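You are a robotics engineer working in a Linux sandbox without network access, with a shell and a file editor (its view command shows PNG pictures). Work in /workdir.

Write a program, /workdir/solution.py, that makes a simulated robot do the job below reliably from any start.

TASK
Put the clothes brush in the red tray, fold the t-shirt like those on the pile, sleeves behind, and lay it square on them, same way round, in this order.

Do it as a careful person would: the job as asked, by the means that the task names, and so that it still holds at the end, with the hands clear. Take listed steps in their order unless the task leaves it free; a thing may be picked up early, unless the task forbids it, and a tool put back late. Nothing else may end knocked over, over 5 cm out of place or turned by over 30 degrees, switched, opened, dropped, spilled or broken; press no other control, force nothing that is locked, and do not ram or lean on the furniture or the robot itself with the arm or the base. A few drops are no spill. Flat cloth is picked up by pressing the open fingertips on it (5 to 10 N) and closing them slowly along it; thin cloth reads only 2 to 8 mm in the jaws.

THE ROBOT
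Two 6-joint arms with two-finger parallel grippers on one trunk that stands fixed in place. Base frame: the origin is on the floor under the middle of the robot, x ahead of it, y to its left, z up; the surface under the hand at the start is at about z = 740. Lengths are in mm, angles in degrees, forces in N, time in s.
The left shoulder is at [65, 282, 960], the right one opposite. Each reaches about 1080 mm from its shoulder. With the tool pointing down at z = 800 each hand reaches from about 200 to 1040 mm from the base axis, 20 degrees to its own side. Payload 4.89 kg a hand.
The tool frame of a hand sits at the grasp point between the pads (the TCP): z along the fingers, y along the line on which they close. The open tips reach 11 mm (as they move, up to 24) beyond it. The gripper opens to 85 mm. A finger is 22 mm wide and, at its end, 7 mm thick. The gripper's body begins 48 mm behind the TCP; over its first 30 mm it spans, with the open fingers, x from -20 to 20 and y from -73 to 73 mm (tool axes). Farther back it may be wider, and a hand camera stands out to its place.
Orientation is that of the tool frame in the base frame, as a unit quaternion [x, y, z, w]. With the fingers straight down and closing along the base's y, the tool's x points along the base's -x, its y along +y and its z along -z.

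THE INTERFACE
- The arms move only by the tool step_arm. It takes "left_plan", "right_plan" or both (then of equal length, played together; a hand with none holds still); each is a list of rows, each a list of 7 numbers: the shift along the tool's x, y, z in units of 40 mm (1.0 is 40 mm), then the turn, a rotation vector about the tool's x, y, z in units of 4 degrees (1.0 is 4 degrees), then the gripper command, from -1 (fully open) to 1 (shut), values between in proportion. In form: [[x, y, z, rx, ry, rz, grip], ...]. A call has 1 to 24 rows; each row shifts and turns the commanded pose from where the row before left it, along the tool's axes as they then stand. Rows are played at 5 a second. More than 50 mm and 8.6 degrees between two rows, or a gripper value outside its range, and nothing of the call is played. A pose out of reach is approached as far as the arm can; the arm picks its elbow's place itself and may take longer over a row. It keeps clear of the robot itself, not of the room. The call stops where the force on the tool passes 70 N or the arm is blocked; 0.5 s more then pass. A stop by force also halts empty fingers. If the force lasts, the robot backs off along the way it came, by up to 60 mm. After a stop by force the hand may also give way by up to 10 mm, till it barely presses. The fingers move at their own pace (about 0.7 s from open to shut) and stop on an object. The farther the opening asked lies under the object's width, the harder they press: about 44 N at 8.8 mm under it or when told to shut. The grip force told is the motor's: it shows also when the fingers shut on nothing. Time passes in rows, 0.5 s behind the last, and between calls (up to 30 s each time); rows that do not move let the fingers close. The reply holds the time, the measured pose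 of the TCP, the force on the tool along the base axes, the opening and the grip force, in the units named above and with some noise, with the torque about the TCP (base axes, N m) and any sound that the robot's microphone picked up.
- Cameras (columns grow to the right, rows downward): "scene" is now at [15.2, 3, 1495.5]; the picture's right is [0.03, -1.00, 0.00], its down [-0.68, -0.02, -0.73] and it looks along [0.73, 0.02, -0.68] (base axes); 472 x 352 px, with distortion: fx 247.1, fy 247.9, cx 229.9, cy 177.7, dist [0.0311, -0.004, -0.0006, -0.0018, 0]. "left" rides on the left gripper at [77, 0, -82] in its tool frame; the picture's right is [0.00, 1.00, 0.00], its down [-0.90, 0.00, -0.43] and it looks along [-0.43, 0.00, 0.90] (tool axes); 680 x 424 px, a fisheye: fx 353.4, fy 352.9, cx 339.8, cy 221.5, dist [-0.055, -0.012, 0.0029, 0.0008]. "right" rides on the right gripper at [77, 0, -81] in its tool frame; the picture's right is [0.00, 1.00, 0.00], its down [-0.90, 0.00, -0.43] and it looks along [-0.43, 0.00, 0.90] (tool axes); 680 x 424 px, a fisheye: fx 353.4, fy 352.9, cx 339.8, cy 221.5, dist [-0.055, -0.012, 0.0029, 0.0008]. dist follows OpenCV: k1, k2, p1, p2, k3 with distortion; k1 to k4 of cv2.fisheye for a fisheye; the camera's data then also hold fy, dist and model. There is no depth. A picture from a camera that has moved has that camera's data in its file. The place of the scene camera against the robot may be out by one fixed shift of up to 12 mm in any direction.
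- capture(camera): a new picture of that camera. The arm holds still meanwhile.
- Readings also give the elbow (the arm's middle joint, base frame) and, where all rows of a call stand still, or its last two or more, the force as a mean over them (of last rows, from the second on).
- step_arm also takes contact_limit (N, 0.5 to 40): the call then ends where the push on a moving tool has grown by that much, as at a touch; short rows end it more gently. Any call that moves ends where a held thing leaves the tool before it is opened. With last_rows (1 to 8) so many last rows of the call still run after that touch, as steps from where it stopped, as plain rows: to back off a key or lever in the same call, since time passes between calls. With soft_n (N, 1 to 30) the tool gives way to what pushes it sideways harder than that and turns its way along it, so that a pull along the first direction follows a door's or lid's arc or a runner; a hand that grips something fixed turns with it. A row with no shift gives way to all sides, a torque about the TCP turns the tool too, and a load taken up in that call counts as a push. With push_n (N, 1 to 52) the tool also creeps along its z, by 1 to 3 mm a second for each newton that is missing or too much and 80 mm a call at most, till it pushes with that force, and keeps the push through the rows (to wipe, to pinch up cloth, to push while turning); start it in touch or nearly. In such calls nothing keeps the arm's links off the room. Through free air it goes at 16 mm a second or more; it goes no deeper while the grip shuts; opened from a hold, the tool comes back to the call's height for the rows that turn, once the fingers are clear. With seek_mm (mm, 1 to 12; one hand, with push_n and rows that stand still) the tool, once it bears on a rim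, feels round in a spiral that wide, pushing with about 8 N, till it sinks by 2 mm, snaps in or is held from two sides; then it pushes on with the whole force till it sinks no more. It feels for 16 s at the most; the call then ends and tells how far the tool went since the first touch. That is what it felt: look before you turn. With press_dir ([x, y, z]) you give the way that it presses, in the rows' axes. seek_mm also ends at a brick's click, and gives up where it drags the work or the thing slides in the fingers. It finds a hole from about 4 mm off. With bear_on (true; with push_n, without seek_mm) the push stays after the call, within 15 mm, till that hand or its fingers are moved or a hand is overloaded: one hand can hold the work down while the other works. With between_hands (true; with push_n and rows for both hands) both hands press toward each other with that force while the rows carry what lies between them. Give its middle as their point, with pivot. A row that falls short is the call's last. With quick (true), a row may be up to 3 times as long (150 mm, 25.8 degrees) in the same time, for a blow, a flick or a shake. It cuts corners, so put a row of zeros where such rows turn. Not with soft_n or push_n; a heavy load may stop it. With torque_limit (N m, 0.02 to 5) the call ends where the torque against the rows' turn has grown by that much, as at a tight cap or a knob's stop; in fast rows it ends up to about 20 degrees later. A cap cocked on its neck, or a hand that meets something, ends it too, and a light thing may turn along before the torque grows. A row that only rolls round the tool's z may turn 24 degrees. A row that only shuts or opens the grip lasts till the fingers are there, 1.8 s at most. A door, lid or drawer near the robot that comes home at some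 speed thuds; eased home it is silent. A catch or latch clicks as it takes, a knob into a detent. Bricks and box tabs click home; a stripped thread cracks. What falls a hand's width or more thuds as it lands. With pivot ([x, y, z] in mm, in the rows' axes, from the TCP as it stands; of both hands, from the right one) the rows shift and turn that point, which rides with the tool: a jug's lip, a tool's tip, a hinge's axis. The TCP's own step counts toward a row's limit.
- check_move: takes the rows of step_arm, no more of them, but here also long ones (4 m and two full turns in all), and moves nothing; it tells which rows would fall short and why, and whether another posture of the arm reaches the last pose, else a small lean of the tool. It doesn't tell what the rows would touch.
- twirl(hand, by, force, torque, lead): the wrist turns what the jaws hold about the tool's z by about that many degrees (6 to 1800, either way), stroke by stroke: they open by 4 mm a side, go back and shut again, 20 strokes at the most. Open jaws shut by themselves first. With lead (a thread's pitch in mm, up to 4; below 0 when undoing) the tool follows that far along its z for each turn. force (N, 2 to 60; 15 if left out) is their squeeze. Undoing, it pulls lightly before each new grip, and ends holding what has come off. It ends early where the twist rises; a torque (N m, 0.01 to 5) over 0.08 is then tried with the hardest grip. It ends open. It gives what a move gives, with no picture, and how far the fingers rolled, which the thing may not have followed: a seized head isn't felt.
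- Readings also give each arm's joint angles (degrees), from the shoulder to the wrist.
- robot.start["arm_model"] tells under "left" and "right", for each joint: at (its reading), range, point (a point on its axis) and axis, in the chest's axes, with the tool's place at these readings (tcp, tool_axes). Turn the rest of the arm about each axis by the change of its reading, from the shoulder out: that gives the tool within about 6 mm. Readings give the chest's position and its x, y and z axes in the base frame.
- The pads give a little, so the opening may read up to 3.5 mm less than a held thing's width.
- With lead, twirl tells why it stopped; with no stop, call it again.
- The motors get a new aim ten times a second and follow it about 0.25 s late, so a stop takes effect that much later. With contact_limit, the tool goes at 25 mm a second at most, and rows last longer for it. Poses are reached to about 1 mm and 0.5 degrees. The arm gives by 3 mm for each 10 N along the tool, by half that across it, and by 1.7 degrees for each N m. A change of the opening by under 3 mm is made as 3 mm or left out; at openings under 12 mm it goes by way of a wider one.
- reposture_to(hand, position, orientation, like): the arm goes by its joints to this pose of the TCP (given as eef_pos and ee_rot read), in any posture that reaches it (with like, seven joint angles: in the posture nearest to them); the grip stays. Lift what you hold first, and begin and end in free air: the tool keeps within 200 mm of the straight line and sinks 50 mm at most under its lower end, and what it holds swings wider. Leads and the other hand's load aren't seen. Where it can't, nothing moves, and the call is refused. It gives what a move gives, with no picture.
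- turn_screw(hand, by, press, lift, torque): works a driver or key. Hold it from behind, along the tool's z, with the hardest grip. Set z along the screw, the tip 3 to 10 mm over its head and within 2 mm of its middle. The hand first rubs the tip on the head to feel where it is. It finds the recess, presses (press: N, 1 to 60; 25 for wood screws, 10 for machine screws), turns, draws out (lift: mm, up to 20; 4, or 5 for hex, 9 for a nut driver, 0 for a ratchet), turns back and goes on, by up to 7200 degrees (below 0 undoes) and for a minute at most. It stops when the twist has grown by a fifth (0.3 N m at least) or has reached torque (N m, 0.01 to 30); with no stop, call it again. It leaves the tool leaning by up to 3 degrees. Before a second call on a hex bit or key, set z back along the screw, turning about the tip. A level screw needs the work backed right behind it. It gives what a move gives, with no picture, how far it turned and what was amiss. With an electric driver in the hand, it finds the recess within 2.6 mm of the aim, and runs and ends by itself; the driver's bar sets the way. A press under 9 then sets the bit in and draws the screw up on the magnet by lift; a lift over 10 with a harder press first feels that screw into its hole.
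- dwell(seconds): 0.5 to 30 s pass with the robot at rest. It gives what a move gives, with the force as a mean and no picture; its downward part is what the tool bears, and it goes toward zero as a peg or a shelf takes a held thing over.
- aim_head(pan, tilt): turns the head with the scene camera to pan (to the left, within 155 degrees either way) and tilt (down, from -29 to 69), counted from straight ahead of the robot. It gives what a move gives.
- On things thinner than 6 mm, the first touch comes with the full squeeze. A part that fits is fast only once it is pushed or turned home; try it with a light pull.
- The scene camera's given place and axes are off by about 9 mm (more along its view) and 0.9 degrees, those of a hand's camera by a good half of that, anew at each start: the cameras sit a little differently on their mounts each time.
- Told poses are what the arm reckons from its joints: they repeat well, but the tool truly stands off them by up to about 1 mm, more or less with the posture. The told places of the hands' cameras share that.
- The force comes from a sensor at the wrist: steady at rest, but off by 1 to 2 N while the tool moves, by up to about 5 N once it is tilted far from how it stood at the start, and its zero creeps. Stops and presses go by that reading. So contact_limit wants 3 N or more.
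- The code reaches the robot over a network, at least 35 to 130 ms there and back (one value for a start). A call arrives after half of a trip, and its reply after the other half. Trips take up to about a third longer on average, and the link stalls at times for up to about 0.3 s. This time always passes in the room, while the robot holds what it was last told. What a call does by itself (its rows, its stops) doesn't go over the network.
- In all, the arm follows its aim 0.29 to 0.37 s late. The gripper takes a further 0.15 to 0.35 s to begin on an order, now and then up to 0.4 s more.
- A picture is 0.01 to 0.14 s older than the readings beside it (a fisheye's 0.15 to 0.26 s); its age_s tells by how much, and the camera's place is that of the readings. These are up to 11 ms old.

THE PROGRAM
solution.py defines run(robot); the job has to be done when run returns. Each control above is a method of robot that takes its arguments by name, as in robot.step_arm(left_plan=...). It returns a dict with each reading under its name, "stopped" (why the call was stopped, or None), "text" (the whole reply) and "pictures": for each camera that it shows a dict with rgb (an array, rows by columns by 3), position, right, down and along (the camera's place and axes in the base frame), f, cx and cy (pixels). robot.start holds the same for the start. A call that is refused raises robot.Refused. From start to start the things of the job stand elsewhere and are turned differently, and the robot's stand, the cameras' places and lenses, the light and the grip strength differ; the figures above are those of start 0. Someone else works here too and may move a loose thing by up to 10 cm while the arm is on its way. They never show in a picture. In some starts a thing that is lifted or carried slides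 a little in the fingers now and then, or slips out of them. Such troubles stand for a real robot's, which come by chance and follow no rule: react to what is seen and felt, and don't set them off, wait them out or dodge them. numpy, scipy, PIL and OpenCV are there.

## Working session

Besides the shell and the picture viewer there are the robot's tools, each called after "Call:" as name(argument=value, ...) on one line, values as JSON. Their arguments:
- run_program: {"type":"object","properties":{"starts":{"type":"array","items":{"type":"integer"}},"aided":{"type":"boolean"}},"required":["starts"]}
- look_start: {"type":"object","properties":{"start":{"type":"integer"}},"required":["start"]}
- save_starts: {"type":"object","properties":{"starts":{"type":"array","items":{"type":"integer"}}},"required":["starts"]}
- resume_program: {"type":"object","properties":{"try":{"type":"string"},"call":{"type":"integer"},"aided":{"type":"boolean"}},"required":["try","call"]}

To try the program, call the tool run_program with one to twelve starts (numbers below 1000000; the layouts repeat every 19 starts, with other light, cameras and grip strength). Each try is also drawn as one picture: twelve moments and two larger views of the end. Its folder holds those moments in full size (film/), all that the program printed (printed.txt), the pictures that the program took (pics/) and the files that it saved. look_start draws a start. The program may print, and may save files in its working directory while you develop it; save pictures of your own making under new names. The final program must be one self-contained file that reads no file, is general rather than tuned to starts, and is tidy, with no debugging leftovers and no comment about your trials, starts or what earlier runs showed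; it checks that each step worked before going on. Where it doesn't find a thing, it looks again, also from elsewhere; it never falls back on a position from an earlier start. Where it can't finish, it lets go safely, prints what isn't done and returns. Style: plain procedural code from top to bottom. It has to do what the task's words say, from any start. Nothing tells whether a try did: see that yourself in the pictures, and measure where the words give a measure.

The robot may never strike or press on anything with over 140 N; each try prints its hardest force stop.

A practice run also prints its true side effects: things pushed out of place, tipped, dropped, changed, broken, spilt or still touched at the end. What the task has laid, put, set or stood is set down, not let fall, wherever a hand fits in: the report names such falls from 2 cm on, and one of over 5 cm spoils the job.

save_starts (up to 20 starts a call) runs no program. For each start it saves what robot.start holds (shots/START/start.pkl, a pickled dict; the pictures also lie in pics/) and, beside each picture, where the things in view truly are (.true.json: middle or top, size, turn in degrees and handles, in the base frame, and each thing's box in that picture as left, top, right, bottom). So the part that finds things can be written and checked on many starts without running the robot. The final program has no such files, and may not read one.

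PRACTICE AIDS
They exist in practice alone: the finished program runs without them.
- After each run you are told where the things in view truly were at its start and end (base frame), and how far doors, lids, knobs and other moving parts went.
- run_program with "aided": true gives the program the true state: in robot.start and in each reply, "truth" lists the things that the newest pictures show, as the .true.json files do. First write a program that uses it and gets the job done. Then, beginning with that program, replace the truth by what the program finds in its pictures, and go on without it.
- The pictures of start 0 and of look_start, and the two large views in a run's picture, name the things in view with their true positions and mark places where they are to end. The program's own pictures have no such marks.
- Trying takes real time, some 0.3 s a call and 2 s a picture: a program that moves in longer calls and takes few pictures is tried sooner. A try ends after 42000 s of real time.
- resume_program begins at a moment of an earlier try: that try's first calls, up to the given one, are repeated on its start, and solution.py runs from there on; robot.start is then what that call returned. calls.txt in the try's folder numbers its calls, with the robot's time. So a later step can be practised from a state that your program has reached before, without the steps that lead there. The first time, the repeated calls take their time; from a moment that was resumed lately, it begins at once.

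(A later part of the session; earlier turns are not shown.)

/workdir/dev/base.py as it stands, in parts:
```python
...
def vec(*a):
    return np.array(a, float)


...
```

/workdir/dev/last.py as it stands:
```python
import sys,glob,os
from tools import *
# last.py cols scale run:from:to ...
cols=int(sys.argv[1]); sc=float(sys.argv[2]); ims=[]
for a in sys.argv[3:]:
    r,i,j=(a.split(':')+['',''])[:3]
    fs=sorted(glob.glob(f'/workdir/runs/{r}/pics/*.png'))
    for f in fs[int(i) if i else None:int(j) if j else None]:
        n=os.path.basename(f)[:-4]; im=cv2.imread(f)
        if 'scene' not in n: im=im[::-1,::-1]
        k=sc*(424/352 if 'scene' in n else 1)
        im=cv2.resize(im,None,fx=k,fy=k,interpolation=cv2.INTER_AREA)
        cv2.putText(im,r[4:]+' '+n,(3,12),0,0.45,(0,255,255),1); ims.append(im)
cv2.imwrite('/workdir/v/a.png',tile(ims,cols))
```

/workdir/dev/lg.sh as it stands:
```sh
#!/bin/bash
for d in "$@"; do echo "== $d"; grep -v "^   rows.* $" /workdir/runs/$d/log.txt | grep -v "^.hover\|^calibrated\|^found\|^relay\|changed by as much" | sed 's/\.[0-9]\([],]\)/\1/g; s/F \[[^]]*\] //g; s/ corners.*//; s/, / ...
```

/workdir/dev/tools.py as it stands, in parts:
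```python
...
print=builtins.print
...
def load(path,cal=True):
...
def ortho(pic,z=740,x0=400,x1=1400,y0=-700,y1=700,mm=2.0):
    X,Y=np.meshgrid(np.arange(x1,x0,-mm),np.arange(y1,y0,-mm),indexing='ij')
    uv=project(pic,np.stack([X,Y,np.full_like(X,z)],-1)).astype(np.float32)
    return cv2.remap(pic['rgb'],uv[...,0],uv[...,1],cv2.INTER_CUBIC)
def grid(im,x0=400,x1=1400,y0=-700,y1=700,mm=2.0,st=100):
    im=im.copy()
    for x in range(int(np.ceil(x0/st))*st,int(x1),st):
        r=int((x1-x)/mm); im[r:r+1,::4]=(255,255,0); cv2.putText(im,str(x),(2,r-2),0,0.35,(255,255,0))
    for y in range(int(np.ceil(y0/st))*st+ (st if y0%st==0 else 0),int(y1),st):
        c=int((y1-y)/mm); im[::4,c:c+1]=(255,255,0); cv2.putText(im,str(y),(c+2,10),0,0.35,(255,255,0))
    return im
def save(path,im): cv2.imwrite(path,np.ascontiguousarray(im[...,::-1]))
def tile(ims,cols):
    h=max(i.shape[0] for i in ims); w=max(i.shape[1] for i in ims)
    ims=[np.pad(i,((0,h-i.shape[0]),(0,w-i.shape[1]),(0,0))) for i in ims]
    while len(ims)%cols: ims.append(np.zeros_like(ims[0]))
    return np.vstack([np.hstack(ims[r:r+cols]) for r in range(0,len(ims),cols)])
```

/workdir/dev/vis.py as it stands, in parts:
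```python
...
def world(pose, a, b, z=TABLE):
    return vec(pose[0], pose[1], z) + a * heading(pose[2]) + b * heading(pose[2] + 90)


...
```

```bash
cd /workdir/dev && python3 last.py 3 0.85 016_start1:-4:-1 016_start2:-4:-1 016_start6:-4:-1 && ./lg.sh 016_start4 016_start8 | cut -c1-220
```

```text
== 016_start4
STEP survey clock 0.0 real 0
brush [ 821. -382.   11.] 779.0 {'name': 'clothes brush','centre': [821,-383,795],'size': [40,120,32],'yaw': -78,'tilt': 0,'foot_top_z': [779,811]}
brush [697. 191.  39.] 740.0 {'name': 'clothes brush','centre': [688,200,756],'size': [40,120,32],'yaw': -59,'tilt': 0,'foot_top_z': [740,772]}
tray [738. 880.  11.] True
STEP take_side clock 93.3 real 94
  truth tip  [[855,-122,743],[829,-18,742],[973,-109,752],[788,-97,741]] neck [879,81,744] open 0.12 top 884.0
  pinch {'right': (array([778.,-21.,744.]),-13)}
[pinched in 4] clock 102.2 | l [562,518,1079] o 85.3 | r [778,-20,786] o 6.1 
  truth hang  [[774,228,1222],[703,247,1216],[687,135,1211],[816,199,1234]] neck [792,116,1289] open 0.09 top 1586.0
  hang [ 740.  127. 1190.] 410
  truth tip  [[780,21,742],[729,59,754],[660,-27,741],[851,-42,741]] neck [756,-136,744] open 0.19 top 891.0
  pinch {'left': (array([739., 30.,744.]),-78)}
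[pinched in 3] clock 116.0 | l [740,29,766] o 4.1 | r [758,-307,891] o 4.1 
SPAN 359
  truth diagonal  [[716,147,1003],[662,384,1374],[630,28,987],[737,50,1003]] neck [685,-30,1069] open 0.13 top 1382.0
  low [670.  41. 947.] 458
  truth laid  [[768,181,742],[989,378,866],[700,16,744],[798,30,741]] neck [838,-45,742] open 0.31 top 866.0
  match [ 730.4   109.1  -201.49   -0.04] rms 4.0 others [7]
  truth tip  [[768,181,742],[989,378,866],[700,16,744],[798,30,741]] neck [838,-45,742] open 0.31 top 866.0
  pinch {'right': (array([719., 37.,744.]),5)}
[pinched in 3] clock 131.2 | l [989,370,870] o 3.5 | r [718,36,763] o 5.2 
  truth hang  [[767,194,835],[630,144,1079],[743,138,1554],[714,137,921]] neck [646,119,1264] open 0.07 top 1588.0
  hang [740. 191. 877.] 723
  truth tip  [[837,138,742],[696,-94,760],[765,-638,869],[735,37,764]] neck [698,-285,781] open 0.3 top 888.0
  pinch {'left': (array([837.,107.,744.]),-89)}
[pinched in 7] clock 150.2 | l [837,104,766] o 5.2 | r [764,-617,887] o 4.3 
SPAN 736
  truth diagonal  [[673,601,1359],[646,298,1061],[663,-186,1360],[659,322,885]] neck [650,-23,1044] open 0.14 top 1380.0
  low [670. 330. 881.] 524
  truth laid  [[1002,597,855],[834,286,748],[952,-179,751],[672,320,742]] neck [824,-26,742] open 0.47 top 866.0
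  match [ 804.58  -40.94 -136.74   -0.  ] rms 1.0 others [3,5,5]
  pinch {'right': (array([734.,160.,740.]),58)}
[pinched in 8] clock 171.2 | l [989,563,871] o 5.2 | r [734,160,765] o 5.2 
STEP take_fold_line clock 171.2 real 1560
  tightened 449 to 601
  truth sideways  [[610,617,1361],[603,578,927],[636,43,814],[591,77,1224]] neck [609,-74,1175] open 0.09 top 1374.0
  match [649.35 584.46 -87.52  -0.  ] rms 1.0 others [3,4]
  truth flat  [[1018,611,745],[650,586,742],[594,45,683],[943,82,748]] neck [911,-67,742] open 0.83 top 764.0
  match [908.48 -87.87 -87.32   0.  ] rms 1.0 others [3,5]
  hem from collar [-684. -227.] from hem [683. 230.]
  print share 0.273
  pinch {'left': (array([741.,562.,740.]),-88),'right': (array([765.,-34.,740.]),92)}
[pinched in 8] clock 197.8 | l [741,563,766] o 4.3 | r [765,-33,765] o 3.2 
STEP fold_sides clock 197.8 real 1843
  tightened 558 to 637
  truth line  [[706,619,987],[680,616,1278],[676,75,1164],[730,97,882]] neck [705,-51,1225] open 0.08 top 1370.0
  truth turn  [[868,659,742],[945,653,938],[930,107,821],[736,143,741]] neck [968,-11,885] open 0.32 top 1028.0
  truth down  [[819,661,742],[723,653,742],[840,109,745],[703,155,741]] neck [787,-16,742] open 0.51 top 763.0
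STEP measure_strip clock 212.1 real 2002
  truth strip  [[819,661,742],[729,652,742],[838,113,745],[700,160,741]] neck [783,-11,742] open 0.51 top 764.0
  dots [2,1,0,-1,-2] [778. 176. 749.] pitch 27.4 error 7.2
  strip [767.7 -30.6 -90] length 695.0 widths [252. 255. 261. 258. 264. 261. 270. 270. 270. 267.] edges [-131.  133.] chest (array([-207.,   9.]),np.f
STEP fetch_pile clock 214.2 real 2014
  pile [ 826.63491803 -401.12640007   -3.05749955] [([831,-401,769],-2.0),([826,-395,750],-5.0)]
[dragged] clock 222.6 | l [697,300,1170] o 85.3 | r [741,-204,780] o 86.7 
  pile [ 726.80602081 -213.31766925   -1.81807334] [([735,-214,769],-1.0),([729,-208,750],-4.0)]
STEP lay_on_pile clock 225.0 real 2025
  pinch {'left': (array([885.,338.,740.]),0),'right': (array([655.,339.,740.]),0)}
[pinched in 8] clock 236.9 | l [887,338,768] o 8.1 | r [653,341,768] o 8.1 
  truth package  [[945,-129,842],[925,-355,836],[948,-271,873],[949,-199,891]] neck [967,-193,833] open 0.08 top 1175.0
[laid] clock 251.4 | l [558,-91,811] o 7.5 | r [551,-325,812] o 7.2 
STEP check_stack clock 254.6 real 2376
  truth stack  [[884,-127,784],[873,-362,773],[847,-276,786],[819,-205,784]] neck [898,-204,781] open 0.33 top 816.0
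  dots [2,1,0,-1,-2] [ 710. -208.  790.] pitch 27.3 error 5.9
  stack [ 726.8 -213.3   -1] chest (array([-17.,  5.]),np.float64(-3.0))
STEP return_pile clock 258.3 real 2380
  pile [ 835.94091706 -396.92693444   -0.2590483 ] [([821,-397,769],-1.0),([817,-396,750],-2.0)]
STEP return_tray clock 270.1 real 2451
tray [802. 447.   5.] True
  truth end  [[970,-311,784],[958,-546,772],[932,-460,786],[904,-389,784]] neck [983,-389,781] open 0.32 top 816.0
== 016_start8
STEP survey clock 0.0 real 0
brush [ 852. -322.   14.] 779.0 {'name': 'clothes brush','centre': [851,-322,795],'size': [40,120,32],'yaw': -75,'tilt': 0,'foot_top_z': [779,811]}
brush [686. 198.  31.] 740.0 {'name': 'clothes brush','centre': [687,199,756],'size': [40,120,32],'yaw': -59,'tilt': 0,'foot_top_z': [740,772]}
tray [739. 881.  10.] True
STEP take_side clock 75.7 real 76
  truth tip  [[885,82,743],[911,-22,742],[767,69,752],[952,57,741]] neck [861,-121,744] open 0.12 top 884.0
  pinch {'right': (array([775., 39.,744.]),-20)}
[pinched in 3] clock 83.3 | l [559,520,1080] o 84.8 | r [775,38,767] o 6.1 
  truth hang  [[798,256,856],[712,165,1075],[748,147,1546],[703,201,959]] neck [763,267,1314] open 0.06 top 1590.0
  hang [740. 195. 910.] 690
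  truth tip  [[887,116,755],[731,-83,765],[751,-606,861],[688,21,752]] neck [648,-334,742] open 0.38 top 889.0
  pinch {'left': (array([901., 88.,744.]),-115)}
[pinched in 3] clock 95.4 | l [901,88,766] o 5.1 | r [761,-588,888] o 5.8 
SPAN 701
  truth diagonal  [[639,585,1355],[622,299,1056],[656,-165,1348],[638,312,906]] neck [624,-24,1082] open 0.16 top 1385.0
  low [670. 322. 877.] 528
  truth laid  [[974,579,849],[846,294,753],[1002,-180,745],[706,310,750]] neck [865,-29,742] open 0.41 top 881.0
  match [ 846.56  -44.49 -137.35   -0.01] rms 2.2 others [3,4]
  pinch {'right': (array([778.,157.,740.]),61)}
[pinched in 4] clock 110.5 | l [989,545,870] o 4.8 | r [777,157,766] o 3.8 
STEP take_fold_line clock 110.5 real 693
  tightened 414 to 582
  truth sideways  [[582,608,1363],[610,583,1015],[636,69,828],[576,82,1225]] neck [599,-61,1183] open 0.11 top 1391.0
  match [ 751.03  584.28 -100.79   -0.06] rms 3.6 others [7,7,8]
  truth flat  [[1012,597,742],[786,560,742],[598,64,693],[942,80,751]] neck [915,-64,742] open 0.76 top 776.0
  match [911.61 -84.69 -90.18   0.03] rms 1.3 others [3,4]
  hem from collar [-668. -163.] from hem [627. 283.]
  print share 0.267
  pinch {'left': (array([834.,542.,740.]),-96),'right': (array([771.,-23.,740.]),84)}
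[pinched in 4] clock 131.7 | l [835,542,766] o 3.2 | r [771,-22,766] o 3.2 
STEP fold_sides clock 131.7 real 991
  tightened 546 to 629
  truth line  [[711,618,986],[691,616,1275],[678,75,1163],[724,97,882]] neck [707,-48,1223] open 0.09 top 1370.0
  truth turn  [[873,653,742],[957,650,934],[935,106,818],[730,134,741]] neck [977,-7,879] open 0.33 top 1026.0
  truth down  [[815,655,742],[709,649,752],[837,104,745],[696,140,741]] neck [785,-19,742] open 0.51 top 764.0
STEP measure_strip clock 145.8 real 1246
  truth strip  [[814,655,742],[714,646,751],[836,106,745],[693,142,741]] neck [784,-16,742] open 0.5 top 765.0
  dots [2,1,0,-1,-2] [773. 172. 749.] pitch 27.0 error 6.6
  strip [762.9 -33.  -90] length 688.0 widths [249. 252. 252. 255. 261. 261. 264. 264. 270. 267.] edges [-129.  132.] chest (array([-205.,   8.]),np.f
STEP fetch_pile clock 147.9 real 1262
  pile [ 858.52821223 -339.74308408   -0.2194397 ] [([863,-339,769],1.0),([857,-333,750],-2.0)]
[dragged] clock 155.5 | l [698,299,1169] o 85.1 | r [742,-198,781] o 86.4 
  pile [ 731.62868234 -207.8365029     0.93743057] [([738,-208,769],2.0),([732,-203,750],-1.0)]
STEP lay_on_pile clock 158.2 real 1273
  pinch {'left': (array([882.,335.,740.]),-1),'right': (array([655.,337.,740.]),-1)}
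[pinched in 8] clock 171.8 | l [882,335,768] o 6.4 | r [650,337,768] o 7.0 
  truth package  [[943,-101,834],[938,-330,834],[947,-239,864],[953,-187,887]] neck [958,-160,824] open 0.09 top 1168.0
[laid] clock 185.9 | l [558,-94,812] o 4.8 | r [562,-326,813] o 4.8 
STEP check_stack clock 189.4 real 1742
  truth stack  [[886,-87,784],[882,-348,771],[842,-244,787],[848,-179,785]] neck [909,-169,781] open 0.32 top 815.0
  dots [2,1,0,-1,-2] [ 722. -189.  790.] pitch 27.2 error 6.6
  stack [ 731.6 -207.8    0] chest (array([-10., 19.]),np.float64(-1.0))
STEP return_pile clock 193.0 real 1746
  pile [ 866.74109082 -329.20736467    1.21139934] [([852,-339,769],2.0),([847,-332,750],0.0)]
STEP return_tray clock 204.7 real 1825
tray [786. 438. -23.] True
  truth end  [[999,-216,784],[997,-478,770],[957,-374,787],[962,-310,784]] neck [1023,-299,781] open 0.32 top 815.0
```

View /workdir/v/a.png

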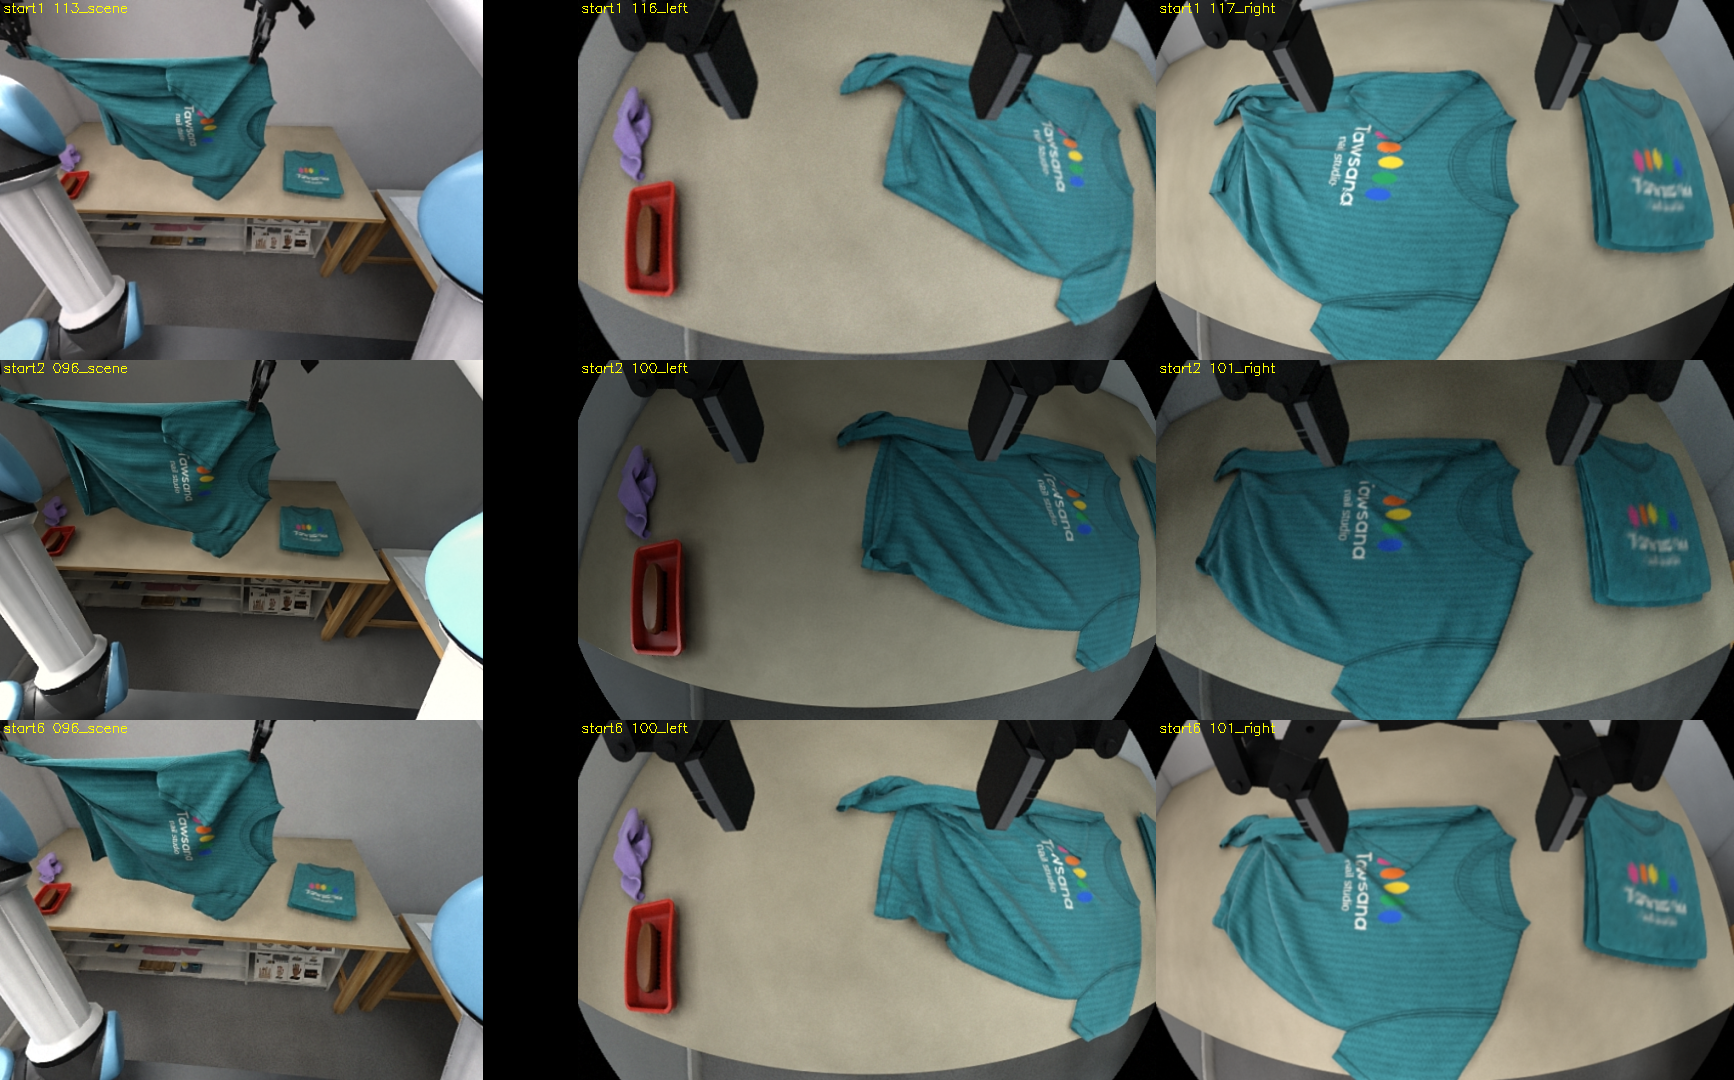

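```bash
cd /workdir/dev && ls ../runs/016_start4/pics/*.png | tail -14; ls ../runs/016_start8/pics/*.png | tail -14; cat > t1.py <<'E'
from tools import *
import glob
ims=[]
for r,pile in (('016_start4',vec(726.8,-213.3,-1.8)),('016_start8',vec(731.6,-207.8,0.9))):
    fs=[f for f in sorted(glob.glob(f'/workdir/runs/{r}/pics/*right.png'))]
    for f in fs[-4:-1]:
        p=load(f); print(f,p['position'].round())
        kw=dict(x0=490,x1=990,y0=-410,y1=-10,mm=0.7)
        im=grid(ortho(p,785,**kw),st=50,**kw)
        Q=np.array([world(pile,a,b) for a,b in ((186,143),(186,-143),(-186,-143),(-186,143))])
        cv2.polylines(im,[np.stack([(-10-Q[:,1])/0.7,(990-Q[:,0])/0.7],1).astype(np.int32)],True,(255,0,0))
        ims.append(im)
save('/workdir/v/a.png',tile(ims,3))
E
python3 t1.py
```

```text
../runs/016_start4/pics/123_right.png
../runs/016_start4/pics/130_scene.png
../runs/016_start4/pics/132_scene.png
../runs/016_start4/pics/134_scene.png
../runs/016_start4/pics/137_left.png
../runs/016_start4/pics/139_right.png
../runs/016_start4/pics/145_right.png
../runs/016_start4/pics/152_scene.png
../runs/016_start4/pics/157_right.png
../runs/016_start4/pics/160_right.png
../runs/016_start4/pics/164_right.png
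../runs/016_start4/pics/168_left.png
../runs/016_start4/pics/175_left.png
../runs/016_start4/pics/177_scene.png
../runs/016_start8/pics/101_right.png
../runs/016_start8/pics/107_scene.png
../runs/016_start8/pics/109_scene.png
../runs/016_start8/pics/111_scene.png
../runs/016_start8/pics/114_left.png
../runs/016_start8/pics/116_right.png
../runs/016_start8/pics/122_right.png
../runs/016_start8/pics/130_scene.png
../runs/016_start8/pics/136_right.png
../runs/016_start8/pics/138_right.png
../runs/016_start8/pics/143_right.png
../runs/016_start8/pics/146_left.png
../runs/016_start8/pics/154_left.png
../runs/016_start8/pics/156_scene.png
/workdir/runs/016_start4/pics/145_right.png [ 542. -199. 1244.]
/workdir/runs/016_start4/pics/157_right.png [ 543. -212. 1245.]
/workdir/runs/016_start4/pics/160_right.png [ 703. -211. 1114.]
/workdir/runs/016_start8/pics/122_right.png [ 540. -203. 1246.]
/workdir/runs/016_start8/pics/136_right.png [ 547. -211. 1247.]
/workdir/runs/016_start8/pics/138_right.png [ 706. -212. 1117.]
```

View /workdir/v/a.png

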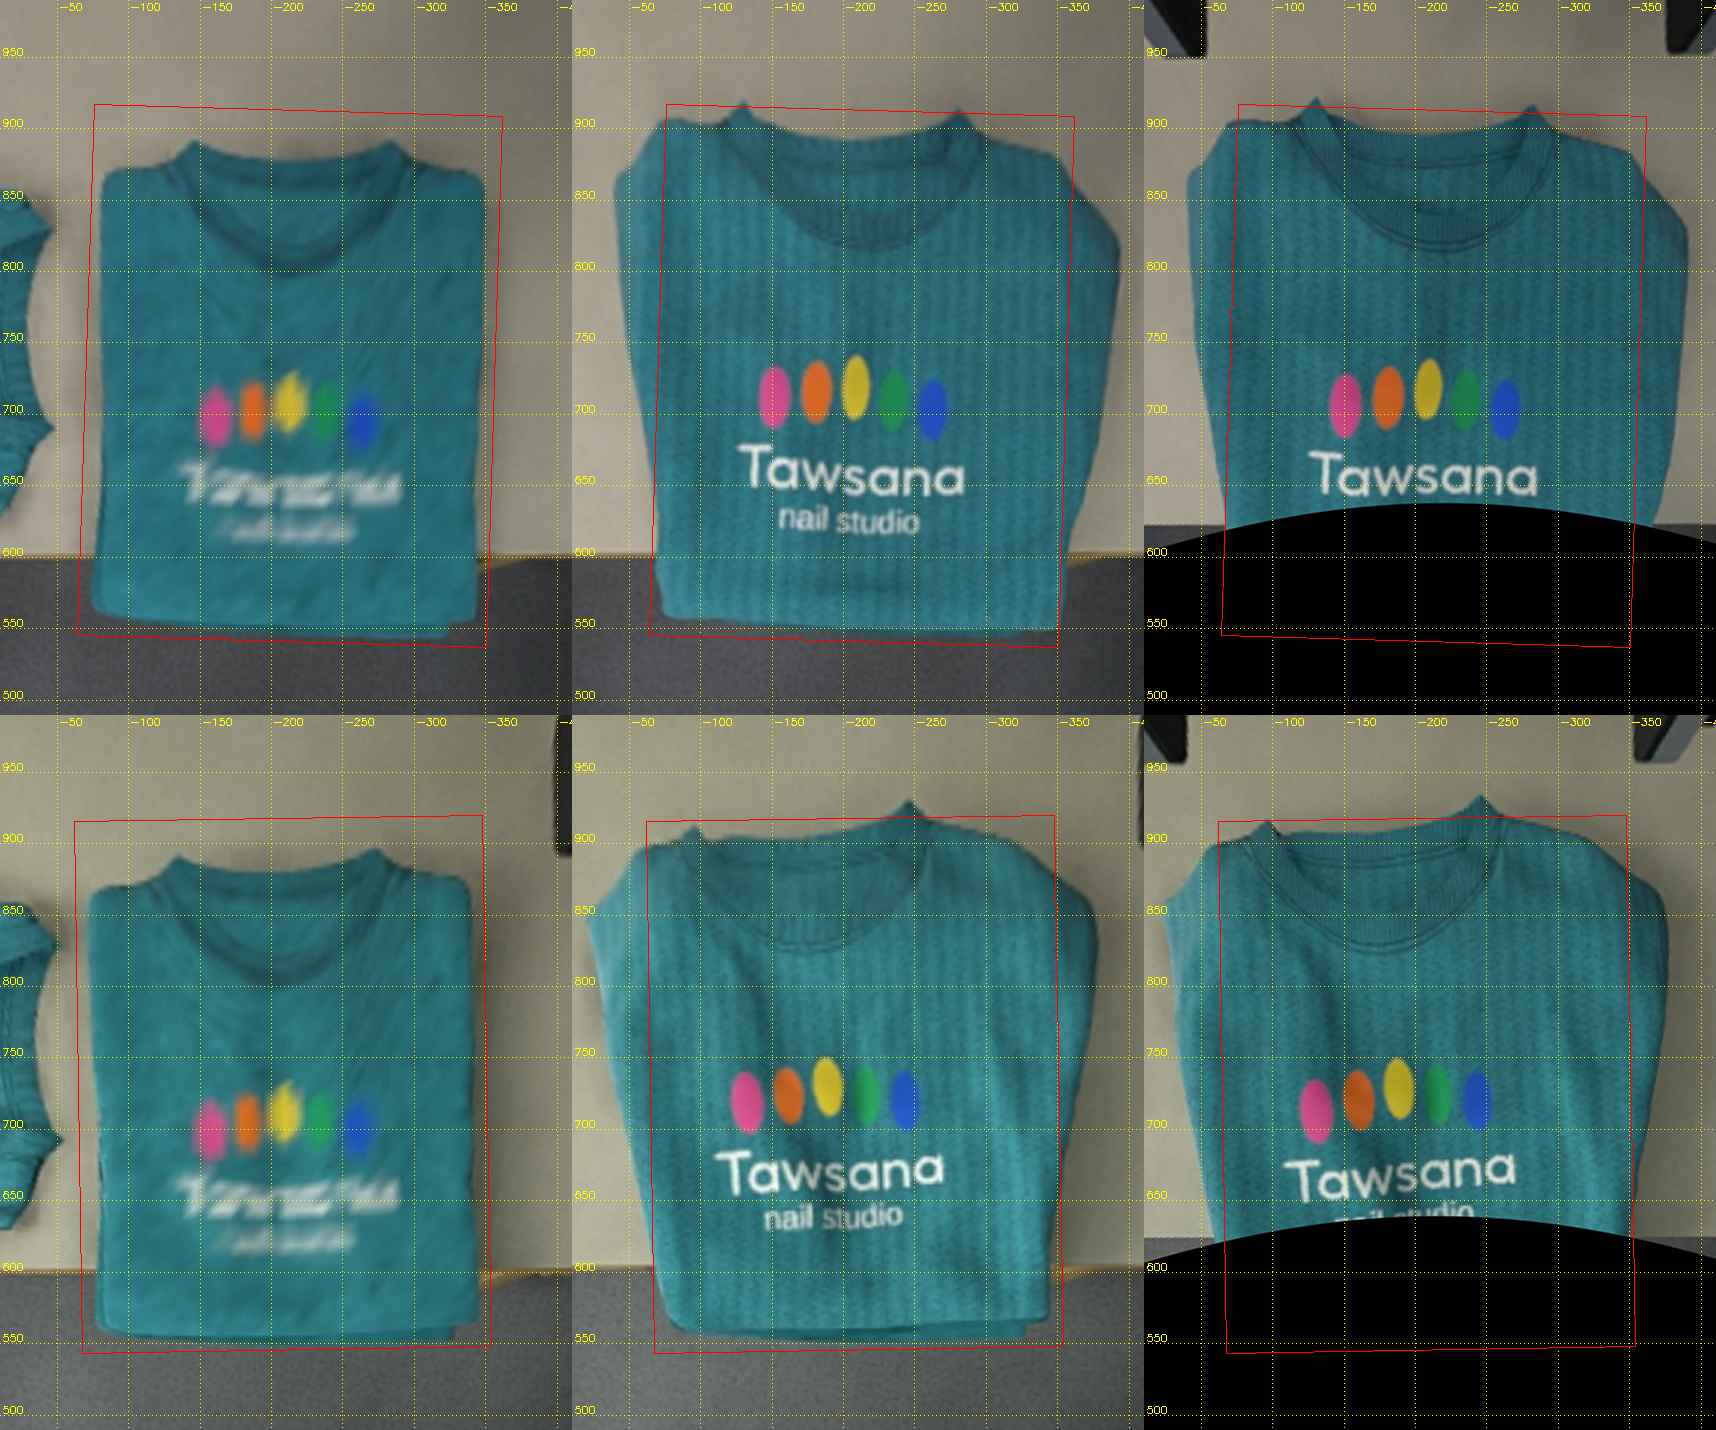

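```bash
cd /workdir/dev && cat unf_old.py | sed -n '60,400p'; echo -------; cat fold_old.py | head -120; ls /workdir/runs
```

```text
        P = G[shirt]
        if len(P) < 150:
            go({h: hover(h, pos(h), az, 430)})
            continue
        tip = farthest(P, -heading(az))
        if np.linalg.norm(G[unseen] - tip, axis=1).min() < 12 and attempt < 2:
            go({h: hover(h, tip - 50 * heading(az), az, 300)})
            continue
        inward = unit(P[np.linalg.norm(P - tip, axis=1) < 60].mean(0) - tip)
        if pinch({h: (tip + 24 * inward, az + np.clip(wrap(azimuth(inward) - az), -40, 40))}):
            return
        go({h: (pos(h) + 30 * Z, None, gap(40))}, {h: hover(h, tip, az)})
    raise Trouble("the shirt's tip can't be pinched")


def lay_tail(h):
    """Hang the shirt from hand h, draw it out over the table, and pinch its far end with the other hand."""
    k, s = OTHER[h], SIDE[h]
    top = vec(720, 70 - 70 * s, 1570)
    p = pos(h)
    frames = [{h: carry(h, 0.5 * (p[0] + top[0]), 0.7 * p[1] + 0.3 * top[1], 1150), "step": 120}, {h: carry(h, *top), k: REST[k], "step": 130}]
    if holds(k):
        q = pos(k)
        frames = [{h: (p + 40 * Z,), k: (q - 60 * Z + 40 * unit(p - q), None, OPEN), "rows": 3}, {**frames[0], k: (q + 120 * Z - 60 * X,)}, frames[1]]
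    go(*frames)
    pic = look("scene")
    tr("hang")
    low = lowest_of(hanging_points(pic, top + 20 * X))
    length = np.clip(top[2] - low[2], 700 if S.get("reach", 0) > 600 else 300, 780)
    print("  hang", low.round(), round(length))
    end = vec(760, top[1] + s * (length + 40), 890)
    go({h: carry(h, 740, top[1] + 15 * s, TABLE + length + 15), "step": 130}, {h: carry(h, 755, top[1] + s * (0.6 * length), TABLE + 0.6 * length), "step": 100},
       {h: carry(h, *end), k: hover(k, vec(750, top[1] + 50 * s, 0), 90 * s), "step": 100})
    take_tip(k, 90 * s)
    S["reach"] = span()


def first_hold():
    go({"left": hover("left", vec(850, 100, 0), -90, 330), "step": 130})
    take_tip("left", -90)


def take_diagonal():
    """Pass the shirt's lowest tip from hand to hand till one holds a corner of the hem and the other the far sleeve."""
    h = "left"
    for turn in range(8):
        lay_tail(h)
        width = span()
        print("SPAN", round(width))
        h = OTHER[h]
        if width < 685:
            continue
        go(stretch(width - 40, 720, 0.3 * (pos("left") + pos("right"))[1], 1000), stretch(width, 690, 60, 1300), {"left": (), "rows": 1})
        say("diagonal")
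        pic = look("scene")
        tr("diagonal")
        low = lowest_of(hanging_points(pic, vec(700, 0, 0)))
        print("  low", low.round(), "print", print_share(pic))
        drop, off = 1300 - low[2], low[1] - 60
        if 400 < drop < 550 and 30 < abs(off) < 230:
            S["hem"] = "left" if off > 0 else "right"
            return
    raise Trouble("the shirt doesn't open out")


def take_sleeves():
    """Lay the shirt down from the diagonal hold, move the hand at the hem to the free sleeve, and hang the shirt up."""
    h, width = S["hem"], span()
    y, az = 190 - 50 * SIDE[h], -30 * SIDE[h]
    go(stretch(width, 680, y, TABLE + 500), stretch(width - 10, 990, y, 880, 80))
    go(*drop_frames(h), {h: hover(h, vec(710, y + 100 * SIDE[h], 0), az), "step": 130})
    take_tip(h, az)
    width = span()
    go(stretch(width - 20, 820, 150, 1000), stretch(width - 10, 680, 150, 1340))
    S["width"] = tighten(130)
    pic = look("scene")
    tr("sleeves")
    P = hanging_points(pic, vec(690, 0, 0))
    print("  print", print_share(pic), "low", lowest_of(P).round(), "wide", np.ptp(P[P[:, 2] < P[:, 2].min() + 150, 1]).round())
    S["way"] = 1 if print_share(pic) > 0.004 else -1


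def take_hem():
    """Lay the hem on the table face up; pinch it on the left fold line and at its right corner."""
    way, width = S["way"], S["width"]
    start, end = (640, 960) if way > 0 else (960, 660)
    go(stretch(width, start, 150, TABLE + 560), stretch(width, start, 150, TABLE + 540), stretch(width, end, 150, TABLE + 250, 60), stretch(width - 20, end + 10 * way, 150, TABLE + 90, 70))
    spots = {h: vec(700 if way > 0 else 880, 150 + 200 * SIDE[h], 0) for h in HANDS}
    go({**{h: (None, None, OPEN) for h in HANDS}, "rows": 3}, {h: (pos(h) + 120 * Z,) for h in HANDS}, {h: hover(h, spots[h], 0, 330) for h in HANDS}, {"left": (), "rows": 1})
    maps = {h: shirt_map(look(h))[:2] for h in HANDS}
    tr("hem")
    corner = {h: farthest(G[shirt], -way * X + 0.6 * SIDE[h] * Y) for h, (G, shirt) in maps.items()}
    along = unit(corner["right"] - corner["left"])
    inward = way * np.cross(Z, along)
    print("  hem", corner, np.linalg.norm(corner["right"] - corner["left"]).round())
    G, shirt = maps["left"]
    on_line = edge_along(G[shirt], corner["left"] + 0.2 * (corner["right"] - corner["left"]), -inward) + 28 * inward
    at_corner = well_inside(*maps["right"], corner["right"] - 28 * along + 26 * inward, 15)
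    if not pinch({"left": (on_line, square(azimuth(inward))), "right": (at_corner, azimuth(-along))}):
        raise Trouble("the hem isn't in the hands")


def take_shoulder():
    """Hang the shirt by its hem, lay its collar end on the table face up, and pinch the shoulder on the left fold line."""
    way, width = S["way"], span() - 28
    start, end, y = (890, 520, 200) if way > 0 else (640, 1000, 280)

    def hem_at(x, z, step=100):
        return {"left": carry("left", x, y, z, 0), "right": carry("right", x, y - 0.985 * width, z + 0.17 * width), "step": step}

    go(hem_at(800, 1060), hem_at(start, TABLE + 630), {"left": (), "rows": 3})
    look("scene"); tr("upside down")
    go(hem_at(start, TABLE + 605), hem_at(end, TABLE + 270, 60))
    go(*drop_frames("right"), {"right": hover("right", vec(790 if way > 0 else 740, y - 110, 0), 0, 300), "step": 130}, {"right": (), "rows": 1})
    pic = look("right")
    tr("collar")
    chest = print_pose(pic, TABLE + 4, lambda G: outside_of(G, S["pile"], (200, 155), 10) > 0)
    if chest is None:
        raise Trouble("the print isn't seen")
    G, shirt, unseen = shirt_map(pic)
    up = heading(chest[2])
    shoulder = edge_along(G[shirt], world(chest, 0, way * 141, TABLE + 4), up)
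    print("  chest", chest.round(), "shoulder", local(shoulder, chest).round())
    if not pinch({"right": (shoulder - 24 * up, square(azimuth(shoulder - pos("left"))))}):
        raise Trouble("the shoulder isn't in the hand")
-------


WIDTH, LENGTH = 282.0, 366.0
STRIP_X, SHOULDER_Y = 772.0, 5.0


def fold_sides():
    """From the hold along one fold line, lay the far side down on its face and turn back over it."""
    way = S["way"]
    az = -90 if way > 0 else 90
    turn = STRIP_X - way * WIDTH / 2

    def line_at(x, height, width, step=100):
        return stretch(width, x, SHOULDER_Y + width / 2, TABLE + height, step, az)

    p, q = pos("left"), pos("right")
    go({"left": carry("left", 0.6 * p[0] + 0.4 * 760, 400, 1120, az / 2), "right": carry("right", 0.6 * q[0] + 0.4 * 760, 120, 1050, az / 2)}, line_at(760, 540, 490))
    width = tighten(110)
    look("scene"); tr("line")
    go(line_at(turn + way * 260, 520, width, 50), line_at(turn + way * 260, 500, width, 10), line_at(turn + way * 82, 372, width, 40), line_at(turn - way * 8, WIDTH, width, 30))
    look("scene")
    go(line_at(turn + way * (WIDTH - 18), 28, width, 35))
    go({**line_at(turn + way * (WIDTH - 4), 30, width), **{h: (pos(h) + 14 * way * X, None, gap(40)) for h in HANDS}, "rows": 3},
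       {**{h: (pos(h) + 20 * way * X + 70 * Z,) for h in HANDS}, "step": 35})


def measure_strip():
    go({"left": hover("left", vec(STRIP_X - 40, 300, 0), 0, 430), "right": REST["right"], "step": 130}, {"left": (), "rows": 1})
    pic = look("left")
    tr("strip")
    G, shirt, unseen = shirt_map(pic, TABLE + 7)
    P = G[shirt]
    ys = np.arange(P[:, 1].min() + 70, P[:, 1].max() - 40, GRID)
    ends = np.array([(row.min(), row.max()) for row in (P[np.abs(P[:, 1] - y) < GRID, 0] for y in ys)])
    slope, middle = np.polyfit(ys, ends.mean(1), 1)
    up = unit(vec(-slope, -1, 0))
    top = edge_along(P, vec(middle + slope * ys[0], ys[0], TABLE + 7), up)
    pose = vec(*top[:2], azimuth(up))
    tips = local(P, pose)[:, 0].max()
    S["strip"] = vec(*world(pose, tips, 0)[:2], pose[2])
    Q = local(P, S["strip"])
    S["edges"] = np.percentile(Q[np.abs(Q[:, 0] + LENGTH) < 20, 1], (0, 100))
    chest = print_pose(pic, TABLE + 9, lambda G: outside_of(G, S["pile"], (200, 155), 10) > 0)
    print("  strip", S["strip"].round(1), "length", np.ptp(Q[:, 0]).round(), "widths", np.ptp(ends, axis=1)[::20].round(), "edges", S["edges"].round(),
          "chest", None if chest is None else (local(chest, S["strip"]).round(), wrap(chest[2] - pose[2]).round()))


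def see_pile():
    pic = view("right", S["pile"][:2] - (70, 0))
    pose = find(pic, cloth(pic), PILE, S["pile"])
    print("  pile", pose, [(t["centre"], square(t["yaw"] + 90)) for t in S["shot"].get("truth") or [] if t["name"] == "folded teal t-shirt"])
    if pose is None:
        raise Trouble("the pile isn't seen")
    S["pile"] = pose
    return pose


def fetch_pile():
    """Press the open fingertips on the pile and slide it to where both hands reach all of it."""
    S["home"] = pose = see_pile()
    corners = np.array([world(vec(725, 0, pose[2]), a, 143) for a in np.linspace(-186, 186, 20)])
    goal = vec(725, S["strip"][1] - 22 - corners[corners[:, 0] > 610, 1].max())
    for attempt in range(3):
        shift = vec(*(goal - pose[:2]), 0)
        if np.linalg.norm(shift) < 16:
            return
        drag("right", world(pose, 15, 0, 777), pose[2], OPEN, shift, 14)
        S["pile"] = vec(*goal, pose[2])
        pose = see_pile()


def across(centre, az, half, z, lean=0.0, step=100):
    """Both hands at the ends of the cross fold; the collar lies toward the azimuth az."""
    side = heading(az + 90)
    return {**{h: (vec(*centre[:2], z) + SIDE[h] * half * side, rot(side, -lean) @ tool(az + 90)) for h in HANDS}, "step": step}


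def lay_on_pile():
    """Lift the strip by its cross fold and lay it on the pile, collar end first, with the hem under it."""
    strip, pile, top = S["strip"], S["pile"], 779.0
    right, left = S["edges"]
    spots = {"left": world(strip, -LENGTH - 3, left - 17), "right": world(strip, -LENGTH - 3, right + 17)}
    go({"right": (vec(640, 100, 980), tool(0), gap(50)), "left": (vec(880, 400, 980), tool(0), gap(50))})
    if not pinch({h: (spots[h], strip[2] + 90) for h in HANDS}):
        raise Trouble("the cross fold isn't in the hands")
    half, middle = span() / 2, (pos("left") + pos("right")) / 2
    high = top + LENGTH + 25
    go(across(middle, strip[2], half, 800, 0, 30), across(middle - 200 * Y, strip[2], half, 1030, 0, 60), across(vec(760, 60), -75, half, high, 0, 60))
    put_on_pile(half)


def put_on_pile(half):
    pile, top = S["pile"], 779.0
    high = top + LENGTH + 25
    start, end = world(pile, 200, 0), world(pile, -172, 0)
    go(across(vec(780, -40), -45, half, high, 0, 70), across(0.5 * (start[:2] + (780, -40)), 0.5 * pile[2] - 20, half, high, 0, 70), across(start, pile[2], half, high, 30, 45), {"left": (), "rows": 3})
    look("scene"); tr("package")
    go(across(start, pile[2], half, top + LENGTH + 2, 30, 15), across(0.5 * (start + end), pile[2], half, top + 0.5 * LENGTH + 10, 35, 35), across(end, pile[2], half, top + 32, 35, 35))
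    say("laid")
    back = -heading(pile[2])
    go({**{h: (pos(h) + 5 * Z, None, gap(28)) for h in HANDS}, "rows": 3}, {**{h: (pos(h) + 25 * back + 30 * Z,) for h in HANDS}, "step": 15},
       {h: (pos(h) + 15 * back + 120 * Z,) for h in HANDS}, {"left": REST["left"], "step": 130})


def check_stack():
    pile = S["pile"]
    pic = view("right", pile[:2] - (70, 0))
    tr("stack")
    chest = print_pose(pic, 790, lambda G: outside_of(G, pile, (200, 155), 10) < 0)
    print("  stack", pile.round(1), "chest", None if chest is None else (local(chest, pile).round(), wrap(chest[2] - pile[2]).round()))
    view("right", pile[:2] + (60, 0), 300)


def return_pile():
    """Push the pile back to its place with the tips of the open fingers, along its own axes."""
    for attempt in range(3):
        pose = S["pile"]
        a, b = local(S["home"], pose)
        if np.hypot(a, b) < 18:
            return
002_start1
003_start0
004_start1
004_start12
004_start13
004_start16
004_start18
004_start2
004_start3
004_start4
004_start5
004_start6
004_start8
004_start9
005_start1
006_start0
006_start2
006_start3
006_start5
006_start7
006_start9
007_start0
007_start2
007_start3
007_start5
007_start7
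007_start9
008_start0
008_start2
008_start3
008_start5
008_start7
008_start9
009_start0
009_start2
009_start3
009_start5
009_start7
009_start9
010_start0
010_start2
010_start3
010_start5
010_start7
010_start9
011_start0
011_start2
011_start3
011_start5
011_start7
011_start9
012_start0
012_start16
012_start3
012_start5
012_start7
012_start9
013_start0
013_start16
013_start3
013_start5
013_start7
013_start9
014_start0
014_start16
014_start3
014_start5
014_start7
014_start9
015_start0
016_start1
016_start10
016_start2
016_start4
016_start6
016_start8
```

```bash
cd /workdir/dev && cat > t1.py <<'E'
from tools import *
import glob
ims=[]
for r,n in (('016_start1','106'),('016_start2',None),('016_start4',None),('016_start6',None),('016_start8',None),('016_start10',None)):
    fs=sorted(glob.glob(f'/workdir/runs/{r}/pics/*.png'))
    best=None
    for f in fs:
        if 'right' in f and '000' not in f[-16:]:
            p=load(f)
            if abs(p['position'][1]-90)<60 and p['position'][2]>1100: best=p; bf=f
    print(bf,best['position'].round())
    kw=dict(x0=550,x1=1150,y0=-280,y1=520,mm=1.3)
    ims.append(grid(ortho(best,744,**kw),st=100,**kw))
save('/workdir/v/a.png',tile(ims,3))
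E
python3 t1.py
```

```text
/workdir/runs/016_start1/pics/117_right.png [ 684.   37. 1142.]
/workdir/runs/016_start2/pics/101_right.png [ 682.   46. 1145.]
/workdir/runs/016_start4/pics/123_right.png [ 686.   46. 1141.]
/workdir/runs/016_start6/pics/101_right.png [ 684.   40. 1152.]
/workdir/runs/016_start8/pics/101_right.png [ 686.   39. 1145.]
/workdir/runs/016_start10/pics/112_right.png [ 654.   86. 1145.]
```

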